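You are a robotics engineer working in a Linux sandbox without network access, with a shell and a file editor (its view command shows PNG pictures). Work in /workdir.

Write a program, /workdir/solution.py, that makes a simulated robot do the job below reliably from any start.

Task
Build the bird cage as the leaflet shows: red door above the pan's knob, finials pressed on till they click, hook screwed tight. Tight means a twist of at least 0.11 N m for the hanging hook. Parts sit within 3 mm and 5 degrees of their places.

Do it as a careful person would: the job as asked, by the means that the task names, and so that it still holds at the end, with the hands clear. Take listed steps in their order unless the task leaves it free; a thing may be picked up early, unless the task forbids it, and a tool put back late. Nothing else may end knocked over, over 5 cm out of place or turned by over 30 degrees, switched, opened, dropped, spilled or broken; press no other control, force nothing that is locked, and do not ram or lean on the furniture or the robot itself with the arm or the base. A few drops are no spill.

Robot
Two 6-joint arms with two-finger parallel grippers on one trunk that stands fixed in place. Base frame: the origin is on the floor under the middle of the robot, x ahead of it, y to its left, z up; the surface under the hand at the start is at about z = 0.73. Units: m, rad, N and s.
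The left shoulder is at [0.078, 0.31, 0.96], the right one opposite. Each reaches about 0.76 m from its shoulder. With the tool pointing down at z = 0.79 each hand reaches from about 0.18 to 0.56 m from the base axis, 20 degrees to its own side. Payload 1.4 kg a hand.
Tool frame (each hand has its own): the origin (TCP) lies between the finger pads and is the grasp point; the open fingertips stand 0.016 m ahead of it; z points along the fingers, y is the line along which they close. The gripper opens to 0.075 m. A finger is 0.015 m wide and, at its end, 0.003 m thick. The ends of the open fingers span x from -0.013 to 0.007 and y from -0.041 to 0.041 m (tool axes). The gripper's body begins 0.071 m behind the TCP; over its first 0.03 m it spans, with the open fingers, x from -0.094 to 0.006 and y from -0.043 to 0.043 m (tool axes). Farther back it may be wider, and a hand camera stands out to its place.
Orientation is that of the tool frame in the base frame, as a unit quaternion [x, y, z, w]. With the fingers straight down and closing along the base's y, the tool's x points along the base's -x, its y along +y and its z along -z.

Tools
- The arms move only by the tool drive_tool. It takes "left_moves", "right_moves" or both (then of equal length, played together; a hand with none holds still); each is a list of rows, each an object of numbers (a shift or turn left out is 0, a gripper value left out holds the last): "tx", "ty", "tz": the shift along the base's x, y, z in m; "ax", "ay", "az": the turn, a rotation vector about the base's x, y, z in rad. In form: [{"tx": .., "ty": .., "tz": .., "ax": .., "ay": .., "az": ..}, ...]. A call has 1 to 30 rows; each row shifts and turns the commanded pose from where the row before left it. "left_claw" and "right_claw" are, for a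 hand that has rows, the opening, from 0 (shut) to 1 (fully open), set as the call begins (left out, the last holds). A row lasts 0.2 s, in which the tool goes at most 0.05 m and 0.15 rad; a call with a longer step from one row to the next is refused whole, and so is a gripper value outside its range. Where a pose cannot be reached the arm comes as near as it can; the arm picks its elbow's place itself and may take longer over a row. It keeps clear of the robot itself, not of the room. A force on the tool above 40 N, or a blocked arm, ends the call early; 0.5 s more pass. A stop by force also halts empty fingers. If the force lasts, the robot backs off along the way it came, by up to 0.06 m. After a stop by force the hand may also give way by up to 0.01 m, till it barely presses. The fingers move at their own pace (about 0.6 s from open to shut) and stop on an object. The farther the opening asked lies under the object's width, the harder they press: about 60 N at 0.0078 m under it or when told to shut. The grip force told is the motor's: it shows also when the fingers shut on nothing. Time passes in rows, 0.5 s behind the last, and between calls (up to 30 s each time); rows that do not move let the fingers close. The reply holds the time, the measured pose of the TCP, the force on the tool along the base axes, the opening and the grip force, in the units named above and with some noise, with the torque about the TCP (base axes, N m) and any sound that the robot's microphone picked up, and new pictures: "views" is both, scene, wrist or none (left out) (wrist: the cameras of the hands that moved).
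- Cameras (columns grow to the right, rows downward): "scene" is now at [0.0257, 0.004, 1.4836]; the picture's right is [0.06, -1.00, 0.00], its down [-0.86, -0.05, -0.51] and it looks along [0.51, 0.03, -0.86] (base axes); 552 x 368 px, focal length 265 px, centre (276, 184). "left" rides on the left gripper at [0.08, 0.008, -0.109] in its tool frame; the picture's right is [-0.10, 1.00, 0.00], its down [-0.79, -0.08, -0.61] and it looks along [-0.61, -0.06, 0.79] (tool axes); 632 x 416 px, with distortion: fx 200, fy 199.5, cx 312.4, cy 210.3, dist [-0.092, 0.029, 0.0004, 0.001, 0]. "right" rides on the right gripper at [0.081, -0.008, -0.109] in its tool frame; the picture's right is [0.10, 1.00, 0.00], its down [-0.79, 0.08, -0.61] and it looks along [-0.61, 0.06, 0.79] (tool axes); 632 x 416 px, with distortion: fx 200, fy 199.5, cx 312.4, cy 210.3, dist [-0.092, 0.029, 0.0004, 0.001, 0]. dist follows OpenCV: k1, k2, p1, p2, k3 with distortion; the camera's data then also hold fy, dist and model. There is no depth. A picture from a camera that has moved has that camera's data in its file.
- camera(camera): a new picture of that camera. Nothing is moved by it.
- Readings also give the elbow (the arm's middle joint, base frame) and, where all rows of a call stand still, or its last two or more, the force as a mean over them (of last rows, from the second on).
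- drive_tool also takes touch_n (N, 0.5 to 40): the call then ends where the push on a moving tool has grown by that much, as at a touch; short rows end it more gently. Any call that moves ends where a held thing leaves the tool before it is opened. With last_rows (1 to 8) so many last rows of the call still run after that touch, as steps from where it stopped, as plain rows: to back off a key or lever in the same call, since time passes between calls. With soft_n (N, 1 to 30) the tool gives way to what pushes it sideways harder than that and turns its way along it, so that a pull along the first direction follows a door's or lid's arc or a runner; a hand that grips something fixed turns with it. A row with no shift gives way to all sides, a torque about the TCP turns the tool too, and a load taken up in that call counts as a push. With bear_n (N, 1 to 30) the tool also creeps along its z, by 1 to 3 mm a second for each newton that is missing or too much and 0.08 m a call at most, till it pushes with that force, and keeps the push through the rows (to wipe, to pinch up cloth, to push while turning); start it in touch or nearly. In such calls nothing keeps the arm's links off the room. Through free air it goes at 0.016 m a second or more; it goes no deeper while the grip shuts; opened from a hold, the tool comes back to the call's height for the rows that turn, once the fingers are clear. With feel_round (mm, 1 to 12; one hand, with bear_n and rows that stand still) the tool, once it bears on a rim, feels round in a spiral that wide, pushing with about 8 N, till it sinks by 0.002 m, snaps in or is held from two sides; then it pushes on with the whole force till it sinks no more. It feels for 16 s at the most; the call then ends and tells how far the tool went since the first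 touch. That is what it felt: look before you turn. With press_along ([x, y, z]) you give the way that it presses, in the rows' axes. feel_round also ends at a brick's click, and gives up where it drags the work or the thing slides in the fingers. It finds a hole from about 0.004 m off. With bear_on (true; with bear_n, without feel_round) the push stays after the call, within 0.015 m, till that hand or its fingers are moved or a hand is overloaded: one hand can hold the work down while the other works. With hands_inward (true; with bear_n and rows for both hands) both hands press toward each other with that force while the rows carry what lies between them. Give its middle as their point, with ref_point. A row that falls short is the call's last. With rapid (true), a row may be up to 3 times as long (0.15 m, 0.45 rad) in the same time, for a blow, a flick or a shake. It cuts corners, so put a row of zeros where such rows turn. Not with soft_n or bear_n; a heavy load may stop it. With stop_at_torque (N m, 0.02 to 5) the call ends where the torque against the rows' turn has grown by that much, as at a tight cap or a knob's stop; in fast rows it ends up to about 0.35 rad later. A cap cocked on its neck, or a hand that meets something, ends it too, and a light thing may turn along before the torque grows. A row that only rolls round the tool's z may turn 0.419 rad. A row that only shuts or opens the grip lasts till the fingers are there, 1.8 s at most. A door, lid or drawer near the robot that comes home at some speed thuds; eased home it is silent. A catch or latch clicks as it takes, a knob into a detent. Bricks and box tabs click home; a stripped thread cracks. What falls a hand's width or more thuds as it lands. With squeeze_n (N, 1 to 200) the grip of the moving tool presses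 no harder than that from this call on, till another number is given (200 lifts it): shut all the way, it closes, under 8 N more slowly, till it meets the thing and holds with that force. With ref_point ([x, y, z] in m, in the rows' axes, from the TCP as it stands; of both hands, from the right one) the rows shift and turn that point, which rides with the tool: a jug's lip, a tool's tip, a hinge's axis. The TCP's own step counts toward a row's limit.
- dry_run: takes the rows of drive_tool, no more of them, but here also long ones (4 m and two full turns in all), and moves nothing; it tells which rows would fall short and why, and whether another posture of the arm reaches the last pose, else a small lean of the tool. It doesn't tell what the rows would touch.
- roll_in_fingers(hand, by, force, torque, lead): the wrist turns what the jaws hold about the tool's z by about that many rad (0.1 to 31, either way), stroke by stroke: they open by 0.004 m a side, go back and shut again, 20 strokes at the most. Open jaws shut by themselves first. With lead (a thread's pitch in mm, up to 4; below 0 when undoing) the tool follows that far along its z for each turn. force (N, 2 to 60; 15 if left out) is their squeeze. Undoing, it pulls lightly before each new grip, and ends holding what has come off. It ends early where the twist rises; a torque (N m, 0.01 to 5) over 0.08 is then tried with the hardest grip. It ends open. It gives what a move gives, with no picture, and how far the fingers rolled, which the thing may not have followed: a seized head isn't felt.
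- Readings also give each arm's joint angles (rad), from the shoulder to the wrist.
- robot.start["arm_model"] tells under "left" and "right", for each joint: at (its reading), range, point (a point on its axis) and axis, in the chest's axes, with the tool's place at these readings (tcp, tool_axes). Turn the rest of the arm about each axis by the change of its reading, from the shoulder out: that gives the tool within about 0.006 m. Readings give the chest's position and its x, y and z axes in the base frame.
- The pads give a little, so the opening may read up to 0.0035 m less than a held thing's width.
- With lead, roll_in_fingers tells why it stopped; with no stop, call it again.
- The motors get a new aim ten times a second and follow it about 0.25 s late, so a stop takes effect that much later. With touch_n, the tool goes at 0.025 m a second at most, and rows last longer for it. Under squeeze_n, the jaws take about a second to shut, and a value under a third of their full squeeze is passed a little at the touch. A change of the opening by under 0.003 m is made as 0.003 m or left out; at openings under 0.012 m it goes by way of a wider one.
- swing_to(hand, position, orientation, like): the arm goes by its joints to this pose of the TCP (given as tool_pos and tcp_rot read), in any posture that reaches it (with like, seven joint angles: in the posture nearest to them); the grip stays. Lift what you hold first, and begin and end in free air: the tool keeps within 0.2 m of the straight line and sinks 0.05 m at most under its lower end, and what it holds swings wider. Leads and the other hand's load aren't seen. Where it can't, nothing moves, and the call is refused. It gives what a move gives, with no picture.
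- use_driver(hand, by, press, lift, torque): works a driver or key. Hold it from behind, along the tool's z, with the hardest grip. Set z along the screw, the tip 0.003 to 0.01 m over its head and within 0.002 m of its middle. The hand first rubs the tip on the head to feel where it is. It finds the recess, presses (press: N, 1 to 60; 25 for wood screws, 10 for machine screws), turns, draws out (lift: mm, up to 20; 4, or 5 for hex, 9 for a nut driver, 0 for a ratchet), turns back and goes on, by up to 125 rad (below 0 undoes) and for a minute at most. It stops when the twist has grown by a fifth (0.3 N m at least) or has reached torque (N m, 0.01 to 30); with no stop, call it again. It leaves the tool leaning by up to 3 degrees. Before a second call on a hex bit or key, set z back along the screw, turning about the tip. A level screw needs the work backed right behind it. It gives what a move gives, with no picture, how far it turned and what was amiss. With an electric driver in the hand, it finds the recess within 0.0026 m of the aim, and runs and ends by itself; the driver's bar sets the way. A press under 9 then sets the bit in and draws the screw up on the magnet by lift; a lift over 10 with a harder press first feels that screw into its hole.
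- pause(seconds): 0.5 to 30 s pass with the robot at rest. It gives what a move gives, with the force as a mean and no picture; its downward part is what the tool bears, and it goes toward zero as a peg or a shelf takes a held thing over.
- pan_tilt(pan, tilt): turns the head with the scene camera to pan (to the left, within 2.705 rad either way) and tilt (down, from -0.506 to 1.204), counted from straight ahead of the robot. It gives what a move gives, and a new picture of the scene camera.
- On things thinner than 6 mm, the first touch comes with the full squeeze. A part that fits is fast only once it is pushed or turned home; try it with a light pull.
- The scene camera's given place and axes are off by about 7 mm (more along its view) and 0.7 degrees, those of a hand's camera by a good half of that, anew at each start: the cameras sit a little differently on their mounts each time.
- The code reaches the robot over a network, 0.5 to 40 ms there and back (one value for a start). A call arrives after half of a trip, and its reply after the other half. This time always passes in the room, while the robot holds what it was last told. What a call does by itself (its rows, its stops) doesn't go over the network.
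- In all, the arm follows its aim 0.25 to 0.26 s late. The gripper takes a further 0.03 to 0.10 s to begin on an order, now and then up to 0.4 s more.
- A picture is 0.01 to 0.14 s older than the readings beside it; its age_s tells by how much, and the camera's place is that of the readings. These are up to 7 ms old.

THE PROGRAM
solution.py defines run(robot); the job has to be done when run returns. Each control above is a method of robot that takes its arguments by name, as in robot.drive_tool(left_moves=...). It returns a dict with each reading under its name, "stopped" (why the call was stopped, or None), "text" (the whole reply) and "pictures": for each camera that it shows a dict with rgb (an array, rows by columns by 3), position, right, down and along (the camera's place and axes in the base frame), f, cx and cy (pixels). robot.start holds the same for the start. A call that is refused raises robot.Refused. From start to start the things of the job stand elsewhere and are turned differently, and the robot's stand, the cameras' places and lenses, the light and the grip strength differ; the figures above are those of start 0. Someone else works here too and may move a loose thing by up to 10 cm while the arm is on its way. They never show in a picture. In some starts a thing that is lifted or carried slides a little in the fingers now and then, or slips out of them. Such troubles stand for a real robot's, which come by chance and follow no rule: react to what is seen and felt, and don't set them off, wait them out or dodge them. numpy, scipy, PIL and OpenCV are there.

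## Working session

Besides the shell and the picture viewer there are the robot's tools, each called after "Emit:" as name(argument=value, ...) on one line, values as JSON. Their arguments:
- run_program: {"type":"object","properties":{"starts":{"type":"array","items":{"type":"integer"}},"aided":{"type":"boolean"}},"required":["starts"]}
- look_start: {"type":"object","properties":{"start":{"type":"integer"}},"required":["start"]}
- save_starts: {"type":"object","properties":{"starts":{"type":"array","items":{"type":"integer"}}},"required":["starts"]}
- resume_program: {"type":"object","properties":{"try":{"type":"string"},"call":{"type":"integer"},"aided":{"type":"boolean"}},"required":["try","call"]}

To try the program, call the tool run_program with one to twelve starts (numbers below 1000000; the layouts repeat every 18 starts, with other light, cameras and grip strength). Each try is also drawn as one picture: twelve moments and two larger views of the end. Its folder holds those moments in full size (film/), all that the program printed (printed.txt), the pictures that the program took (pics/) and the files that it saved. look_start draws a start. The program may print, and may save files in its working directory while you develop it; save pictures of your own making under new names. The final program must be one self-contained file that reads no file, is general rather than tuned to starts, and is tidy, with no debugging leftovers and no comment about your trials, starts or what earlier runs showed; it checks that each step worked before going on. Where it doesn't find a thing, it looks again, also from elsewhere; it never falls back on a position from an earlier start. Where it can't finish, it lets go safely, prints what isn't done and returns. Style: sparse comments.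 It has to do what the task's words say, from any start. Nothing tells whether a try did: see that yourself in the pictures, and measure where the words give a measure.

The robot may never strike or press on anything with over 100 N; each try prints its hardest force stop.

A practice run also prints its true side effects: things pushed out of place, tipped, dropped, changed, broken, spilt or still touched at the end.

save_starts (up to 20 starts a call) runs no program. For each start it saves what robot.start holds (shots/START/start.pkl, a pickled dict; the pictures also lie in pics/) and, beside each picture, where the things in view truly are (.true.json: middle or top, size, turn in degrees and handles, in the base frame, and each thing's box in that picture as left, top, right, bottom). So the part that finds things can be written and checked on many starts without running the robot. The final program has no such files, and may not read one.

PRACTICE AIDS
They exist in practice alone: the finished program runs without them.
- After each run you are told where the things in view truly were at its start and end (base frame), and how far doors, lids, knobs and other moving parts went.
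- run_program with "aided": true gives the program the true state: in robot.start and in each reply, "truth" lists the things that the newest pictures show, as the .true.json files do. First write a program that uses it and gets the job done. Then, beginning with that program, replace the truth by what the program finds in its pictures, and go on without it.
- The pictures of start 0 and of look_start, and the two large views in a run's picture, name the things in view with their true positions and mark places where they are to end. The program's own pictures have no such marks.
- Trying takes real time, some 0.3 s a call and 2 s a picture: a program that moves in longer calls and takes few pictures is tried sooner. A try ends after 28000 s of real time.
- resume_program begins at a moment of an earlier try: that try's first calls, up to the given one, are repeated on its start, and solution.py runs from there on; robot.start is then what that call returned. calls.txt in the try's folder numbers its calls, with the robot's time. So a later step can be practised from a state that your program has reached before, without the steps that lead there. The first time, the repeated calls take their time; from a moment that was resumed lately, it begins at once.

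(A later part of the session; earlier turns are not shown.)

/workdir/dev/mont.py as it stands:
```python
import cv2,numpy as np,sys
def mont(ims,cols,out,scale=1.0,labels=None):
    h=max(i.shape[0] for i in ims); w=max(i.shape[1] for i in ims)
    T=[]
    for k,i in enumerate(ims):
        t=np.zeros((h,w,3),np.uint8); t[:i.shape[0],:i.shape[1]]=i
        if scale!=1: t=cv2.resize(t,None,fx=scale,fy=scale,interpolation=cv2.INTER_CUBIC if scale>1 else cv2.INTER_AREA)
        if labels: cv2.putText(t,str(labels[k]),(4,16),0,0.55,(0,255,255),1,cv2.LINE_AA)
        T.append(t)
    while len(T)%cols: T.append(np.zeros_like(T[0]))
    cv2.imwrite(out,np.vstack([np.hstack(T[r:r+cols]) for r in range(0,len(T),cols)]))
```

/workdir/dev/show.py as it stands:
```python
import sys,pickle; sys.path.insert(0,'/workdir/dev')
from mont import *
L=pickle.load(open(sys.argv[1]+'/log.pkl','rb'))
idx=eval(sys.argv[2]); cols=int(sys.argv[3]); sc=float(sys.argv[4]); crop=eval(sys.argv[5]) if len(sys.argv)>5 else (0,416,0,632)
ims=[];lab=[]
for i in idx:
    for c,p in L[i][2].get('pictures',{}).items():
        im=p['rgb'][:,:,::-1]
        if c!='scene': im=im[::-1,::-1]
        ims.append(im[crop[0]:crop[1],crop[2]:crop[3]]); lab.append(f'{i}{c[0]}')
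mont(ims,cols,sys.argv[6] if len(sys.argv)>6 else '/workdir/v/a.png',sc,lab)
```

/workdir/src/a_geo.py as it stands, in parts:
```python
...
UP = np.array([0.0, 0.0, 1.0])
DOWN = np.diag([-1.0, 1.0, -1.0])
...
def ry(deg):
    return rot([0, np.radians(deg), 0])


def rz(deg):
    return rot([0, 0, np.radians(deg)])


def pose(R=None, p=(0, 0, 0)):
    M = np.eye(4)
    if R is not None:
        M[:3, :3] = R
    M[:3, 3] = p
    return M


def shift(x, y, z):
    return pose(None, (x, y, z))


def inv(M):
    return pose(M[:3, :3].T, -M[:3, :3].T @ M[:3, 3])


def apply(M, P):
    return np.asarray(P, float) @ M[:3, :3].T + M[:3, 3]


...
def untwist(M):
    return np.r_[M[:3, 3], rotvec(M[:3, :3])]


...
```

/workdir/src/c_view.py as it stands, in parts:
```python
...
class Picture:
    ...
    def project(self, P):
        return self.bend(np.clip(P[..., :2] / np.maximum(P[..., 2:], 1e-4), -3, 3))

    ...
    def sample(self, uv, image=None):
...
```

View /workdir/v/a.png

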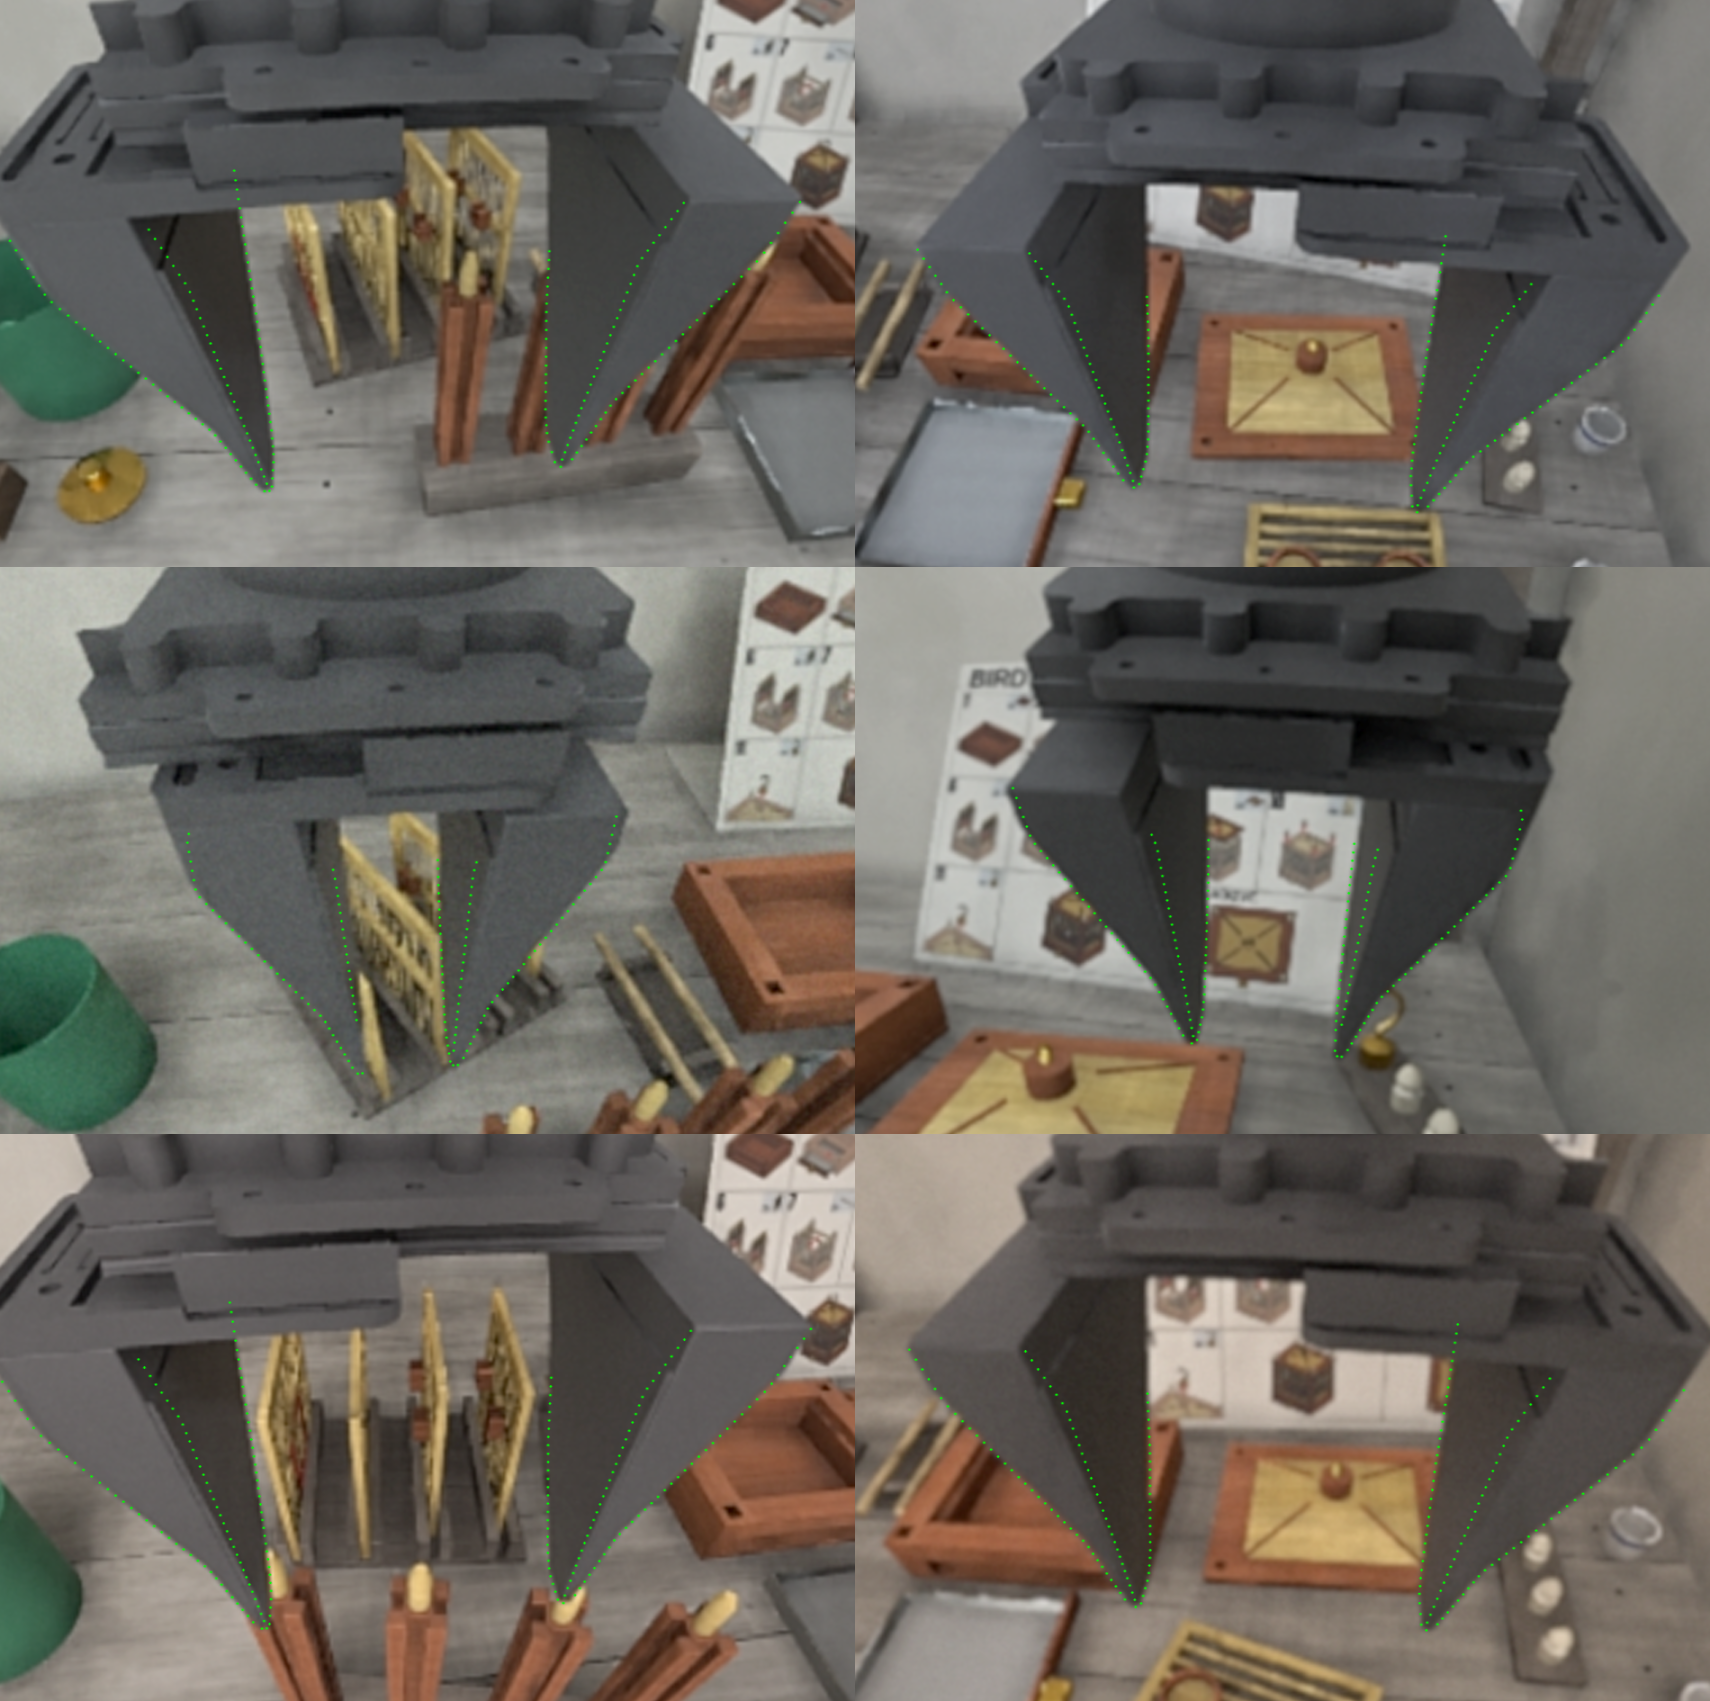

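```bash
cd /workdir && cat > dev/ortho2.py <<'E'
exec(open('/workdir/dev/ba0.py').read().split("if __name__")[0])
import json,glob
ims=[];lab=[]
for s in eval(sys.argv[1]):
    st=pickle.load(open(f'shots/{s}/start.pkl','rb')); d=st['pictures']['scene']; pic=Picture('scene',d)
    Y,X=np.meshgrid(np.arange(.8,-.75,-.002),np.arange(1.0,.1,-.002))
    uv=pic.project(apply(inv(pic.read),np.stack([X,Y,0*X+.73],-1)))
    im=pic.sample(uv,d['rgb'][:,:,::-1].copy()); im=(255*(im/255.)**.75).astype(np.uint8)
    for x in np.arange(.2,1,.1): cv2.line(im,(0,int((1-x)*500)),(12,int((1-x)*500)),(0,255,255))
    for y in np.arange(-.7,.8,.1): cv2.line(im,(int((.8-y)*500),438),(int((.8-y)*500),450),(0,255,255) if abs(y)>.01 else (0,0,255))
    T=json.load(open(glob.glob(f'shots/{s}/pics/*scene*.true.json')[0]))
    T=T if isinstance(T,list) else T.get('things',T)
    for t in T:
        c=t.get('centre') or t.get('middle')
        if 'cup' in t['name']: cv2.circle(im,(int((.8-c[1])*500),int((1-c[0])*500)),9,(255,0,255))
        if 'base' in t['name']: cv2.line(im,(int((.8-c[1]+.53)*500),0),(int((.8-c[1]+.53)*500),450),(0,255,0))
    ims.append(im); lab.append(s)
mont(ims,2,'v/a.png',1.1,lab)
E
python3 dev/ortho2.py "[0,2,5,8,9,13]"
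```

```text
(no output)
```

View /workdir/v/a.png

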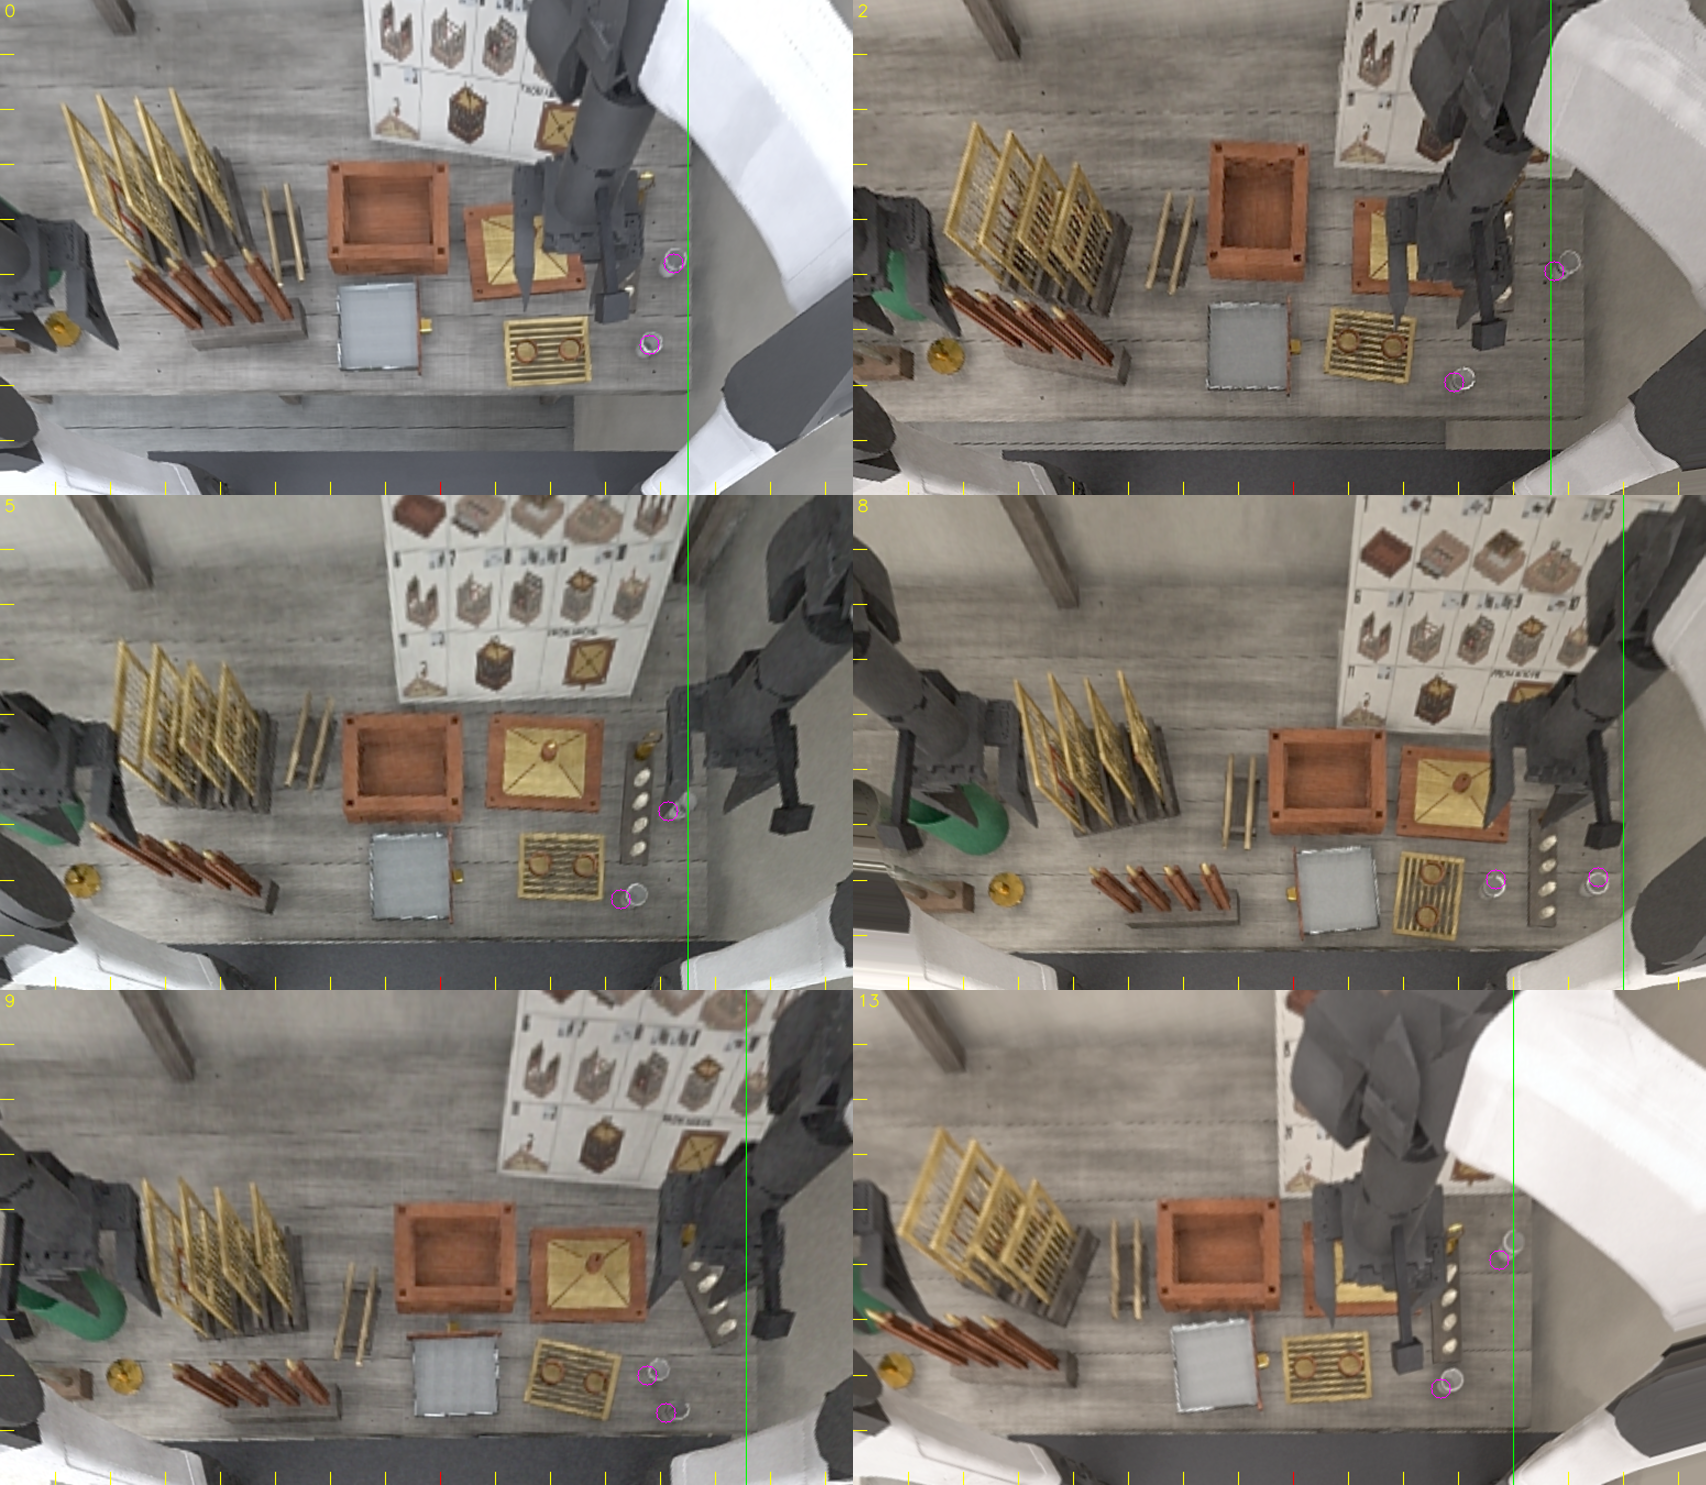

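```bash
cd /workdir && python3 - <<'E'
import pickle,numpy as np
for s in (0,7):
    st=pickle.load(open(f'shots/{s}/start.pkl','rb'))
    for h in ('left','right'):
        m=st['arm_model'][h]
        print(h,{k:(v if k in('range','at') else np.array(v)[:2].tolist()) for k,v in m.items() if k in('range','at','point')})
    print(st['chest position'],st['chest axes'])
print([k for k in st]); print({k:(v if k!='rgb' else v.shape) for k,v in st['pictures']['scene'].items()})
for s in range(18):
    st=pickle.load(open(f'shots/{s}/start.pkl','rb')); print(s,st['left_tool_pos'],st['right_tool_pos'],st['head pan, tilt'],round(st['pictures']['scene']['f']),st['pictures']['scene']['position'])
E
```

```text
left {'at': [-0.50353, 0.09425, 0.0, 1.76383, 1.28264, 1.58319, -0.50143], 'range': [[-2.58309, 3.01942], [-1.53589, 2.05949], [0.0, 0.0], [0.03491, 3.05433], [-1.53589, 1.53589], [0.03491, 3.10669], [-2.05949, 2.05949]], 'point': [[0.06, 0.3, -0.0409], [0.0775, 0.3096, 0.0]]}
right {'at': [0.51784, 0.23649, 0.0, 1.44007, 1.45787, 1.56539, 0.51435], 'range': [[-2.58309, 3.01942], [-1.53589, 2.05949], [0.0, 0.0], [0.03491, 3.05433], [-1.53589, 1.53589], [0.03491, 3.10669], [-2.05949, 2.05949]], 'point': [[0.06, -0.3, -0.0409], [0.0774, -0.2901, 0.0]]}
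[0.0001, -0.0001, 0.9599] [[1.0, -0.0004, 0.0], [0.0004, 1.0, 0.0], [0.0, 0.0, 1.0]]
left {'at': [-0.5044, 0.09303, 0.0, 1.55509, 1.48161, 1.58476, -0.50178], 'range': [[-2.58309, 3.01942], [-1.53589, 2.05949], [0.0, 0.0], [0.03491, 3.05433], [-1.53589, 1.53589], [0.03491, 3.10669], [-2.05949, 2.05949]], 'point': [[0.06, 0.3, -0.0409], [0.0775, 0.3096, 0.0]]}
right {'at': [0.51749, 0.22864, 0.0, 1.60099, 1.30952, 1.56643, 0.5147], 'range': [[-2.58309, 3.01942], [-1.53589, 2.05949], [0.0, 0.0], [0.03491, 3.05433], [-1.53589, 1.53589], [0.03491, 3.10669], [-2.05949, 2.05949]], 'point': [[0.06, -0.3, -0.0409], [0.0774, -0.2901, 0.0]]}
[0.0001, -0.0001, 0.9602] [[1.0, -0.0004, 0.0], [0.0004, 1.0, 0.0], [0.0, 0.0, 1.0]]
['stopped', 'text', 'time_s', 'left_tool_pos', 'left_tcp_rot', 'left_force', 'left_torque', 'left_gripper_width', 'left_gripper_force', 'left_joint angles', 'left_elbow', 'right_tool_pos', 'right_tcp_rot', 'right_force', 'right_torque', 'right_gripper_width', 'right_gripper_force', 'right_joint angles', 'right_elbow', 'chest position', 'chest axes', 'head pan, tilt', 'pictures', 'arm_model']
{'position': array([0.0254, 0.0027, 1.4831]), 'right': array([ 0.0373, -0.9993,  0.    ]), 'down': array([-0.8607, -0.0322, -0.5082]), 'along': array([ 0.5078,  0.019 , -0.8613]), 'f': 245.7, 'cx': 276.0, 'cy': 184.0, 'age_s': 0.086, 'rgb': (368, 552, 3)}
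0 [0.2752, 0.4448, 0.9709] [0.3052, -0.1344, 1.0101] [0.056, 1.031] 265 [0.0257 0.004  1.4836]
1 [0.2721, 0.4477, 0.9959] [0.3063, -0.3018, 0.9958] [0.19, 1.138] 256 [0.0167 0.0121 1.4764]
2 [0.2811, 0.4364, 0.9913] [0.2951, -0.1558, 0.9723] [0.145, 1.047] 250 [0.024  0.0102 1.4825]
3 [0.2705, 0.4518, 0.9704] [0.3051, -0.134, 0.9721] [0.202, 1.079] 270 [0.0211 0.0137 1.4803]
4 [0.2852, 0.4254, 0.9709] [0.3088, -0.2457, 1.0121] [-0.026, 1.054] 210 [ 0.0265 -0.0019  1.4781]
5 [0.2717, 0.4515, 0.9719] [0.3064, -0.3007, 0.9722] [0.169, 1.031] 217 [0.0248 0.0121 1.4835]
6 [0.2891, 0.4206, 0.9702] [0.3555, -0.2365, 0.9723] [-0.037, 1.054] 244 [ 0.0241 -0.0027  1.482 ]
7 [0.2744, 0.4452, 1.0233] [0.3046, -0.1352, 0.972] [0.038, 1.038] 246 [0.0254 0.0027 1.4831]
8 [0.3111, 0.364, 0.9698] [0.3065, -0.3002, 0.9701] [-0.098, 1.087] 273 [ 0.0214 -0.0066  1.4797]
9 [0.3027, 0.3936, 0.9714] [0.3056, -0.3002, 0.9716] [-0.04, 1.094] 210 [ 0.0212 -0.0026  1.4793]
10 [0.2987, 0.3989, 0.9699] [0.3082, -0.2469, 0.9717] [-0.005, 0.915] 253 [ 3.3700e-02 -4.0000e-04  1.4924e+00]
11 [0.2635, 0.0689, 0.9727] [0.3065, -0.3006, 0.9709] [0.112, 1.066] 253 [0.0228 0.0078 1.4811]
12 [0.2997, 0.3965, 0.9703] [0.3062, -0.2995, 0.9704] [-0.117, 1.063] 239 [ 0.0231 -0.0081  1.4814]
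13 [0.2528, 0.473, 1.0143] [0.2602, -0.0802, 1.0079] [0.278, 1.075] 258 [0.0201 0.0188 1.4805]
14 [0.2902, 0.4258, 0.9717] [0.3464, -0.2809, 0.9722] [0.045, 1.059] 264 [0.0237 0.0032 1.4816]
15 [0.3056, 0.387, 1.0029] [0.3126, -0.24, 1.0046] [-0.051, 1.047] 214 [ 0.0246 -0.0036  1.4825]
16 [0.271, 0.0282, 0.973] [0.3024, -0.2516, 0.9722] [-0.003, 1.093] 262 [ 2.1300e-02 -3.0000e-04  1.4793e+00]
17 [0.2701, 0.4506, 0.9706] [0.339, -0.2012, 0.9722] [0.005, 1.077] 279 [2.2500e-02 4.0000e-04 1.4804e+00]
```

```bash
cd /workdir && cat > src/d_arm.py <<'E'


# ---------------------------------------------------------------- arm kinematics

UPPER, FORE, WRIST, CRANK = 0.264, 0.2523, 0.0739, 0.24
WRIST_TO_TCP = np.array([0.0445, 0.0, 0.166])
JOINT_LOW = np.array([-1.7, -1.5, 0.37, -1.536, -1.4, -2.059])
JOINT_HIGH = np.array([1.7, 2.0, 2.85, 1.536, 1.4, 2.059])


class Chain:
    """Joints: azimuth, shoulder, elbow, wrist pitch, wrist yaw, roll. Works on stacks of poses."""

    def __init__(self, start, side):
        points = np.array(start['arm_model'][side]['point'])
        self.foot = np.r_[points[0, :2], points[1, 2]] + start['chest position']
        self.sign = 1 if side == 'right' else -1

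    def joints(self, reading):
        q, s = np.array(reading), self.sign
        return np.array([s * q[0], q[1], q[3], q[4], s * (np.pi / 2 - q[5]), s * q[6]])

    def frames(self, q):
        """Tool poses, and a point on each joint's axis with that axis."""
        a, shoulder, elbow, pitch, yaw, roll = np.moveaxis(np.asarray(q, float)[..., None], -2, 0)
        out = np.concatenate([np.cos(a), np.sin(a), 0 * a], -1)
        left = np.cross(UP, out)

        def lean(angle):
            return out * np.sin(angle) + UP * np.cos(angle)

        S = self.foot + 0.02 * out
        E = S + UPPER * lean(shoulder)
        P = E + FORE * lean(shoulder + elbow - CRANK)
        ahead, pivot = lean(shoulder + elbow + pitch), lean(shoulder + elbow + pitch + np.pi / 2)
        W = P + WRIST * ahead
        z = ahead * np.cos(yaw) + left * np.sin(yaw)
        x = pivot * np.cos(roll) + np.cross(z, pivot) * np.sin(roll)
        T = np.zeros(z.shape[:-1] + (4, 4))
        T[..., :3, :3] = np.stack([x, np.cross(z, x), z], -1)
        T[..., :3, 3] = W + T[..., :3, :3] @ WRIST_TO_TCP
        T[..., 3, 3] = 1
        points = np.stack([self.foot + 0 * S, S, E, P, W, W], -2)
        return T, points, np.stack([UP + 0 * S, left, left, left, -pivot, z], -2)

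    def tool(self, q):
        return self.frames(q)[0]

    def solve(self, T):
        """Joint angles for tool poses; NaN beyond the arm's length."""
        x, z = T[..., :3, 0], T[..., :3, 2]
        W = T[..., :3, 3] - T[..., :3, :3] @ WRIST_TO_TCP - self.foot
        a = np.arctan2(W[..., 1], W[..., 0])
        out = np.stack([np.cos(a), np.sin(a), 0 * a], -1)
        lean = np.arctan2((z * out).sum(-1), z[..., 2]) % (2 * np.pi)
        yaw = np.arcsin(np.clip((z * np.cross(UP, out)).sum(-1), -1, 1))
        pivot = out * np.cos(lean)[..., None] - UP * np.sin(lean)[..., None]
        roll = np.arctan2((np.cross(pivot, x) * z).sum(-1), (pivot * x).sum(-1))
        r, h = (W * out).sum(-1) - 0.02 - WRIST * np.sin(lean), W[..., 2] - WRIST * np.cos(lean)
        c = (r * r + h * h - UPPER ** 2 - FORE ** 2) / (2 * UPPER * FORE)
        bend = np.where(np.abs(c) <= 1, np.arccos(np.clip(c, -1, 1)), np.nan)
        shoulder = np.arctan2(r, h) - np.arctan2(FORE * np.sin(bend), UPPER + FORE * np.cos(bend))
        return np.stack([a, shoulder, bend + CRANK, lean - shoulder - bend - CRANK, yaw, roll], -1)

    def jacobian(self, q):
        """Twist of the tool, in its own frame, per radian of each joint."""
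        T, points, axes = self.frames(q)
        return np.r_[T[:3, :3].T @ np.cross(axes, T[:3, 3] - points).T, T[:3, :3].T @ axes.T]

    def gravity(self, q, load):
        """Rough torque on each joint from the links and from a load (kg) at the tool."""
        T, points, axes = self.frames(q)
        centres = np.array([points[1:3].mean(0), points[2:4].mean(0), points[3], apply(T, (-0.035, 0, -0.11)), T[:3, 3]])
        weights = np.outer([1.5, 1.0, 0.5, 0.9, load], -9.8 * UP)
        borne = np.array([1, 2, 3, 5, 5]) >= np.arange(6)[:, None]
        return ((np.cross(centres - points[:, None], weights) * axes[:, None]).sum(2) * borne).sum(1)


def joint_room(q):
    """How far joint angles are from their limits (rad); -1 where there is no solution."""
    return np.nan_to_num(np.minimum(q - JOINT_LOW, JOINT_HIGH - q).min(-1), nan=-1.0)
E
cat > dev/feas.py <<'E'
import pickle
for f in ('src/a_geo.py','src/d_arm.py'): exec(open('/workdir/'+f).read())
np.set_printoptions(suppress=True,linewidth=200,precision=3)
st=pickle.load(open('shots/0/start.pkl','rb')); C={h:Chain(st,h) for h in ('left','right')}
for h,c in C.items():
    q=c.joints(st[h+'_joint angles']); T=pose(Rotation.from_quat(st[h+'_tcp_rot']).as_matrix(),st[h+'_tool_pos'])
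    print(untwist(inv(T)@c.tool(q))*1000,c.solve(T)-q)
    q=np.array([.3,.5,1.2,.4,.5,.7]); print(c.solve(c.tool(q))-q, np.abs(c.jacobian(q)-np.array([untwist(inv(c.tool(q))@c.tool(q+1e-6*e))/1e-6 for e in np.eye(6)]).T).max())
def grasps(depth,xs=(0,),tilts=(0,10,20,30,40,50)):
    return np.array([pose(ry(-t)@DOWN,(x,0,.139-depth)) for t in tilts for x in xs])
for depth in (.045,.005):
  G=grasps(depth,tilts=(0,10,20) if depth>.02 else (0,10,20,30,40,50,60))
  print('depth',depth)
  for al in (30,45,60,75,90):
    print('alpha',al)
    for bx in (.36,.40,.44,.48):
        row=[]
        for by in (-.05,0,.05,.1,.15):
            B=pose(rz(-90+al),(bx,by,.73)); m=[]
            # short panels: cradles on tool +y(left) side ; long: either way
            for seats in ([pose(rz(90),(.09,0,.046))],[pose(rz(-90),(-.09,0,.046))],[pose(rz(a),(0,-.07,.046)) for a in (0,180)],[pose(rz(a),(0,.07,.046)) for a in (0,180)]):
                m.append(max(np.min([joint_room(C['left'].solve(shift(0,0,dz)@B@S@G)) for dz in (0,.07,.15)],0).max() for S in seats))
            row.append(' '.join('%5.2f'%x for x in m))
        print('  ',bx,' | '.join(row))
E
python3 dev/feas.py
```

```text
[ 0.78   0.022 -0.062 -0.496  0.239 -0.998] [-0.001  0.003 -0.003  0.    -0.001 -0.   ]
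[-0. -0. -0.  0.  0.  0.] 2.363086846757234e-07
[-0.017  0.139 -0.27  -0.41  -1.108  0.976] [-0.     0.001  0.     0.     0.    -0.001]
[ 0. -0. -0.  0.  0.  0.] 2.3641970695043035e-07
depth 0.045
alpha 30
   0.36 -1.00 -0.02  0.20 -0.72 | -1.00  0.04  0.32  0.17 | -1.00  0.06  0.37  0.24 | -0.15  0.03  0.39  0.26 |  0.04 -0.15  0.38  0.26
   0.4 -1.00 -0.07  0.04 -1.00 | -1.00  0.00  0.25 -1.00 | -1.00  0.04  0.33  0.10 | -1.00 -0.05  0.36  0.16 | -0.09 -0.21  0.36  0.17
   0.44 -1.00 -0.17 -1.00 -1.00 | -1.00 -0.06  0.13 -1.00 | -1.00  0.00  0.26 -1.00 | -1.00 -0.11  0.31 -0.33 | -1.00 -0.25  0.32 -0.00
   0.48 -1.00 -1.00 -1.00 -1.00 | -1.00 -0.16 -1.00 -1.00 | -1.00 -0.07  0.13 -1.00 | -1.00 -0.15  0.22 -1.00 | -1.00 -0.29  0.26 -1.00
alpha 45
   0.36 -1.00 -0.03  0.07  0.16 | -1.00  0.03  0.27  0.27 | -1.00  0.06  0.35  0.32 | -1.00  0.06  0.39  0.34 | -0.09  0.05  0.40  0.33
   0.4 -1.00 -0.10 -1.00 -1.00 | -1.00 -0.01  0.19  0.13 | -1.00  0.04  0.31  0.23 | -1.00  0.06  0.36  0.27 | -1.00  0.06  0.39  0.27
   0.44 -1.00 -0.22 -1.00 -1.00 | -1.00 -0.07 -1.00 -1.00 | -1.00 -0.00  0.23  0.01 | -1.00  0.03  0.31  0.13 | -1.00  0.05  0.35  0.16
   0.48 -1.00 -1.00 -1.00 -1.00 | -1.00 -0.19 -1.00 -1.00 | -1.00 -0.07  0.03 -1.00 | -1.00 -0.02  0.21 -1.00 | -1.00  0.01  0.28 -1.00
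alpha 60
   0.36 -1.00  0.11 -1.00  0.23 | -1.00  0.12  0.17  0.32 | -1.00  0.10  0.30  0.36 | -1.00  0.07  0.36  0.38 | -0.23  0.06  0.40  0.38
   0.4 -1.00  0.02 -1.00  0.06 | -1.00  0.05  0.03  0.23 | -1.00  0.05  0.24  0.30 | -1.00  0.05  0.33  0.33 | -1.00  0.06  0.38  0.34
   0.44 -1.00 -0.13 -1.00 -1.00 | -1.00 -0.04 -1.00 -0.02 | -1.00 -0.02  0.13  0.18 | -1.00  0.02  0.27  0.24 | -1.00  0.05  0.33  0.27
   0.48 -1.00 -1.00 -1.00 -1.00 | -1.00 -0.20 -1.00 -1.00 | -1.00 -0.11 -1.00 -1.00 | -1.00 -0.03  0.14  0.02 | -1.00  0.01  0.25  0.11
alpha 75
   0.36 -1.00  0.20 -1.00  0.24 | -1.00  0.23  0.00  0.32 | -1.00  0.22  0.21  0.37 | -0.32  0.18  0.30  0.40 | -0.18  0.11  0.36  0.41
   0.4 -1.00  0.12 -1.00  0.14 | -1.00  0.17 -1.00  0.26 | -1.00  0.17  0.13  0.33 | -1.00  0.14  0.26  0.36 | -1.00  0.10  0.33  0.38
   0.44 -1.00 -0.00 -1.00 -1.00 | -1.00  0.08 -1.00  0.14 | -1.00  0.11 -1.00  0.25 | -1.00  0.10  0.17  0.30 | -1.00  0.06  0.28  0.33
   0.48 -1.00 -1.00 -1.00 -1.00 | -1.00 -0.05 -1.00 -1.00 | -1.00  0.01 -1.00  0.05 | -1.00  0.02 -1.00  0.18 | -1.00  0.00  0.16  0.23
alpha 90
   0.36 -1.00  0.26 -1.00  0.19 | -1.00  0.31 -1.00  0.28 | -1.00  0.31  0.08  0.34 | -0.18  0.29  0.21  0.37 | -0.11  0.23  0.29  0.39
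   0.4 -1.00  0.18 -1.00  0.12 | -1.00  0.25 -1.00  0.24 | -1.00  0.27 -0.12  0.31 | -1.00  0.26  0.15  0.36 | -1.00  0.22  0.26  0.39
   0.44 -1.00  0.05 -1.00 -0.39 | -1.00  0.17 -1.00  0.15 | -1.00  0.21 -1.00  0.25 | -1.00  0.21 -0.01  0.31 | -1.00  0.18  0.18  0.35
   0.48 -1.00 -1.00 -1.00 -1.00 | -1.00  0.04 -1.00 -1.00 | -1.00  0.12 -1.00  0.13 | -1.00  0.14 -1.00  0.22 | -1.00  0.13 -0.06  0.27
depth 0.005
alpha 30
   0.36 -1.00 -0.21  0.69  0.90 | -1.00 -0.14  0.70  0.80 | -1.00 -0.11  0.64  0.72 |  0.08 -0.10  0.52  0.68 |  0.32 -0.15  0.43  0.66
   0.4 -1.00 -0.30  0.78  0.89 | -1.00 -0.19  0.70  0.83 | -1.00 -0.13  0.68  0.80 |  0.15 -0.11  0.64  0.73 |  0.40 -0.21  0.56  0.64
   0.44 -1.00 -1.00  0.86  0.94 | -1.00 -0.27  0.82  0.85 | -1.00 -0.19  0.69  0.76 |  0.15 -0.14  0.63  0.68 |  0.43 -0.25  0.59  0.59
   0.48 -1.00 -1.00  0.93  0.73 | -1.00 -1.00  0.90  0.82 | -1.00 -0.29  0.84  0.74 | -1.00 -0.21  0.75  0.65 |  0.46 -0.29  0.69  0.57
alpha 45
   0.36 -1.00 -0.23  0.63  0.79 | -1.00 -0.15  0.68  0.68 | -1.00 -0.11  0.70  0.68 | -1.00 -0.10  0.56  0.65 | -0.19 -0.11  0.45  0.59
   0.4 -1.00 -0.37  0.72  0.94 | -1.00 -0.21  0.77  0.82 | -1.00 -0.14  0.70  0.73 | -1.00 -0.11  0.67  0.68 | -0.18 -0.10  0.57  0.66
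   0.44 -1.00 -1.00  0.80  0.90 | -1.00 -0.31  0.88  0.90 | -1.00 -0.19  0.73  0.90 | -1.00 -0.14  0.70  0.85 | -1.00 -0.12  0.68  0.81
   0.48 -1.00 -1.00  0.87  0.97 | -1.00 -1.00  0.92  0.97 | -1.00 -0.31  0.87  0.89 | -1.00 -0.21  0.74  0.85 | -1.00 -0.17  0.66  0.77
alpha 60
   0.36 -1.00  0.21  0.59  0.73 | -1.00  0.02  0.65  0.70 | -1.00 -0.07  0.65  0.68 | -1.00 -0.10  0.65  0.60 | -1.00 -0.10  0.51  0.56
   0.4 -1.00  0.04  0.68  0.86 | -1.00 -0.09  0.74  0.72 | -1.00 -0.13  0.71  0.70 | -1.00 -0.12  0.69  0.70 | -1.00 -0.10  0.62  0.67
   0.44 -1.00 -0.17  0.73  0.93 | -1.00 -0.24  0.82  0.87 | -1.00 -0.22  0.82  0.77 | -1.00 -0.16  0.69  0.71 | -1.00 -0.13  0.71  0.68
   0.48 -1.00 -1.00  0.80  0.96 | -1.00 -1.00  0.88  0.92 | -1.00 -0.38  0.93  0.94 | -1.00 -0.24  0.81  0.88 | -1.00 -0.18  0.70  0.85
alpha 75
   0.36 -1.00  0.56  0.57  0.73 | -1.00  0.45  0.63  0.65 | -1.00  0.35  0.70  0.63 | -1.00  0.08  0.60  0.53 | -1.00 -0.05  0.62  0.47
   0.4 -1.00  0.47  0.62  0.84 | -1.00  0.40  0.71  0.69 | -1.00  0.26  0.79  0.69 | -1.00  0.03  0.69  0.67 | -1.00 -0.07  0.66  0.61
   0.44 -1.00  0.43  0.69  0.88 | -1.00  0.38  0.76  0.82 | -1.00  0.16  0.84  0.70 | -1.00 -0.03  0.80  0.70 | -1.00 -0.11  0.66  0.71
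   0.48 -1.00  0.40  0.62  0.92 | -1.00  0.24  0.83  0.91 | -1.00  0.03  0.91  0.86 | -1.00 -0.13  0.90  0.78 | -1.00 -0.19  0.80  0.73
alpha 90
   0.36 -1.00  0.69  0.48  0.66 | -1.00  0.56  0.51  0.63 | -1.00  0.47  0.58  0.57 | -1.00  0.42  0.67  0.52 | -0.40  0.27  0.59  0.43
   0.4 -1.00  0.76  0.46  0.70 | -1.00  0.70  0.56  0.72 | -1.00  0.60  0.62  0.60 | -1.00  0.44  0.72  0.64 | -1.00  0.27  0.69  0.56
   0.44 -1.00  0.69  0.28  0.72 | -1.00  0.64  0.61  0.81 | -1.00  0.54  0.66  0.70 | -1.00  0.41  0.74  0.66 | -1.00  0.25  0.81  0.69
   0.48 -1.00  0.61 -1.00  0.77 | -1.00  0.55  0.58  0.81 | -1.00  0.46  0.71  0.84 | -1.00  0.40  0.78  0.74 | -1.00  0.21  0.83  0.68
```

```bash
cd /workdir && cat > dev/feas.py <<'E'
import pickle
for f in ('src/a_geo.py','src/d_arm.py'): exec(open('/workdir/'+f).read())
np.set_printoptions(suppress=True,linewidth=220,precision=3)
st=pickle.load(open('shots/0/start.pkl','rb')); C={h:Chain(st,h) for h in ('left','right')}
def G(z,tilts,azs=(0,),xs=(0,)): return np.array([pose(rz(a)@ry(-t)@DOWN,(x,0,z)) for t in tilts for a in azs for x in xs])
def best(h,B,seats,g,dzs): return max(np.min([joint_room(C[h].solve(shift(0,0,dz)@B@S@g)) for dz in dzs],0).max() for S in seats)
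GP=G(.128,(20,30,40,50,60),xs=(-.03,0)); 
print('L-short R-short longF longB | hook(span) finials')
for al in (-30,-15,0,15,30,45,70,90):
    print('alpha',al)
    for bx in (.38,.42,.46):
        row=[]
        for by in (-.05,0,.05,.1):
            B=pose(rz(-90+al),(bx,by,.73)); d=(0,.07,.15)
            s1,s2=pose(rz(90),(.09,0,.046)),pose(rz(-90),(-.09,0,.046))
            GR=G(.128,(40,50,60),(180,),xs=(.03,))
            a=min(best('left',B,[s1],GP,d),best('right',B,[s2],GR,d)); b=min(best('left',B,[s2],GP,d),best('right',B,[s1],GR,d))
            m=[max(a,b)]+[best('left',B,[pose(rz(a),(0,y,.046)) for a in (0,180)],GP,d) for y in (-.07,.07)]
            span=(joint_room(C['right'].solve(B@G(.186+.055,(0,),range(0,360,5))))>.08).sum()*5
            fin=min(best('right',B,[shift(x,y,.194)],G(.012,(10,25,40),range(0,360,30)),(0,.03)) for x in (-.09,.09) for y in (-.07,.07))
            row.append(' '.join('%5.2f'%x for x in m)+' %3d %5.2f'%(span,fin))
        print('  ',bx,' | '.join(row))
E
python3 dev/feas.py
```

```text
L-short R-short longF longB | hook(span) finials
alpha -30
   0.38 -1.00  0.11 -1.00  80  0.70 | -1.00 -0.04 -1.00   0  0.72 | -1.00 -0.10 -1.00   0  0.47 | -1.00 -0.12 -1.00   0 -1.00
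   0.42 -1.00 -0.10 -1.00   0  0.72 | -1.00 -0.18 -1.00   0  0.51 | -1.00 -0.19 -1.00   0 -1.00 | -1.00 -0.17 -1.00   0 -1.00
   0.46 -1.00 -1.00 -1.00   0  0.45 | -1.00 -0.59 -1.00   0 -1.00 | -1.00 -0.36 -1.00   0 -1.00 | -1.00 -0.23 -1.00   0 -1.00
alpha -15
   0.38  0.34  0.50 -1.00  80  0.71 | -0.04  0.41  0.08   0  0.73 | -1.00  0.31 -0.05   0  0.42 | -1.00  0.07 -0.24   0 -1.00
   0.42  0.43  0.44 -1.00   0  0.73 | -1.00  0.39 -1.00   0  0.46 | -1.00  0.21 -1.00   0 -1.00 | -1.00  0.01 -1.00   0 -1.00
   0.46  0.46  0.41 -1.00   0  0.40 | -1.00  0.29 -1.00   0 -1.00 | -1.00  0.09 -1.00   0 -1.00 | -1.00 -0.09 -1.00   0 -1.00
alpha 0
   0.38  0.41  0.79  0.56  80  0.72 |  0.48  0.68  0.49   0  0.72 |  0.41  0.60  0.43   0  0.36 | -1.00  0.47  0.36   0 -1.00
   0.42  0.30  0.72  0.46   0  0.73 |  0.53  0.66  0.47   0  0.46 |  0.30  0.56  0.40   0 -1.00 | -1.00  0.42  0.22   0 -1.00
   0.46  0.02  0.62 -1.00   0  0.49 |  0.58  0.58 -1.00   0 -1.00 |  0.01  0.49 -1.00   0 -1.00 | -1.00  0.40 -1.00   0 -1.00
alpha 15
   0.38 -1.00  0.76  0.76  80  0.71 |  0.07  0.65  0.70   0  0.72 |  0.42  0.62  0.64   0  0.45 |  0.45  0.56  0.55   0 -1.00
   0.42 -1.00  0.89  0.72   0  0.75 | -1.00  0.75  0.64   0  0.58 |  0.46  0.64  0.56   0 -1.00 |  0.50  0.57  0.49   0 -1.00
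   0.46 -1.00  0.85  0.65   0  0.61 | -1.00  0.83  0.62   0  0.17 |  0.46  0.78  0.55   0 -1.00 |  0.34  0.70  0.48   0 -1.00
alpha 30
   0.38 -1.00  0.74  0.90  80  0.72 | -1.00  0.72  0.87   0  0.74 | -1.00  0.68  0.79   0  0.58 |  0.15  0.56  0.75   0 -1.00
   0.42 -1.00  0.82  0.96   0  0.83 | -1.00  0.75  0.86   0  0.68 | -1.00  0.69  0.79   0  0.25 |  0.20  0.67  0.73   0 -1.00
   0.46 -1.00  0.90  0.89   0  0.74 | -1.00  0.88  0.83   0  0.37 | -1.00  0.75  0.75   0 -1.00 |  0.05  0.65  0.66   0 -1.00
alpha 45
   0.38 -1.00  0.68  0.85  80  0.72 | -1.00  0.72  0.73   0  0.76 | -1.00  0.73  0.69   0  0.68 | -1.00  0.60  0.66   0  0.17
   0.42 -1.00  0.76  0.94   0  0.75 | -1.00  0.81  0.89   0  0.72 | -1.00  0.73  0.80   0  0.47 | -1.00  0.72  0.75   0 -1.00
   0.46 -1.00  0.83  0.98   0  0.63 | -1.00  0.92  0.93   0  0.35 | -1.00  0.78  0.89   0 -1.00 | -1.00  0.72  0.87   0 -1.00
alpha 70
   0.38 -1.00  0.62  0.76  80  0.72 | -1.00  0.68  0.70   0  0.75 | -1.00  0.75  0.69   0  0.54 | -1.00  0.67  0.60   0 -1.00
   0.42 -1.00  0.66  0.89   0  0.73 | -1.00  0.76  0.75   0  0.54 | -1.00  0.84  0.72   0  0.02 | -1.00  0.68  0.73   0 -1.00
   0.46 -1.00  0.74  0.91   0  0.43 | -1.00  0.81  0.90   0 -1.00 | -1.00  0.90  0.79   0 -1.00 | -1.00  0.81  0.73   0 -1.00
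alpha 90
   0.38 -1.00  0.50  0.71  80  0.71 | -1.00  0.53  0.66   0  0.72 | -1.00  0.62  0.61   0  0.36 | -1.00  0.72  0.56   0 -1.00
   0.42 -1.00  0.51  0.74   0  0.73 | -1.00  0.58  0.77   0  0.45 | -1.00  0.65  0.63   0 -1.00 | -1.00  0.76  0.68   0 -1.00
   0.46 -1.00  0.39  0.75   0  0.43 | -1.00  0.64  0.84   0 -1.00 | -1.00  0.69  0.75   0 -1.00 | -1.00  0.77  0.68   0 -1.00
```

```bash
cd /workdir && cat > dev/feas2.py <<'E'
exec(open('dev/feas.py').read().split('GP=')[0])
for z,name in ((.73+.186+.055,'nut'),(.73+.186+.085,'ring')):
  print(name)
  for t in (0,10,15,20,30,40,50):
    row=[]
    for r in (.34,.38,.40,.42,.44,.46,.48,.5,.52,.55):
        m=joint_room(C['right'].solve(shift(.06+r,-.3,0)@G(z,(t,),range(-180,180,2))))
        row.append('%3d/%3d'%((m>.07).sum()*2,(m>.0).sum()*2))
    print(t,' '.join(row))
E
python3 dev/feas2.py; python3 dev/show.py runs/004_start1 "range(1,24)" 5 0.55
```

```text
nut
0 242/250 192/246 108/192  52/112   0/ 60   0/  8   0/  0   0/  0   0/  0   0/  0
10 230/238 230/238 206/238 170/218 114/166   0/ 46   0/  0   0/  0   0/  0   0/  0
15 226/234 206/234 190/218 170/194 146/170 114/138  50/ 82   0/  0   0/  0   0/  0
20 214/230 194/214 184/202 170/186 154/170 138/150 114/126  70/ 78   0/  0   0/  0
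30 194/206 182/194 178/186 170/178 162/170 150/158 138/146 126/130 102/106  38/ 46
40 178/190 174/182 170/178 166/174 162/166 154/162 150/154 142/142 130/130 102/104
50 170/178 166/174 166/170 162/166 158/162 154/158 150/154 146/150 138/142 122/124
ring
0 120/250  12/106   0/ 52   0/  0   0/  0   0/  0   0/  0   0/  0   0/  0   0/  0
10 190/238 150/198 114/162  22/114   0/  0   0/  0   0/  0   0/  0   0/  0   0/  0
15 182/210 158/186 142/166 122/146  86/114   0/ 58   0/  0   0/  0   0/  0   0/  0
20 178/198 162/180 150/170 138/154 122/138  98/114  62/ 78   0/  0   0/  0   0/  0
30 170/182 162/174 158/166 150/158 142/150 134/142 122/126 102/110  70/ 74   0/  0
40 166/174 162/170 158/166 154/162 150/154 142/150 138/142 126/130 114/116  86/ 86
50 158/166 158/162 154/162 154/158 150/154 146/150 142/146 138/142 130/134 114/114
```

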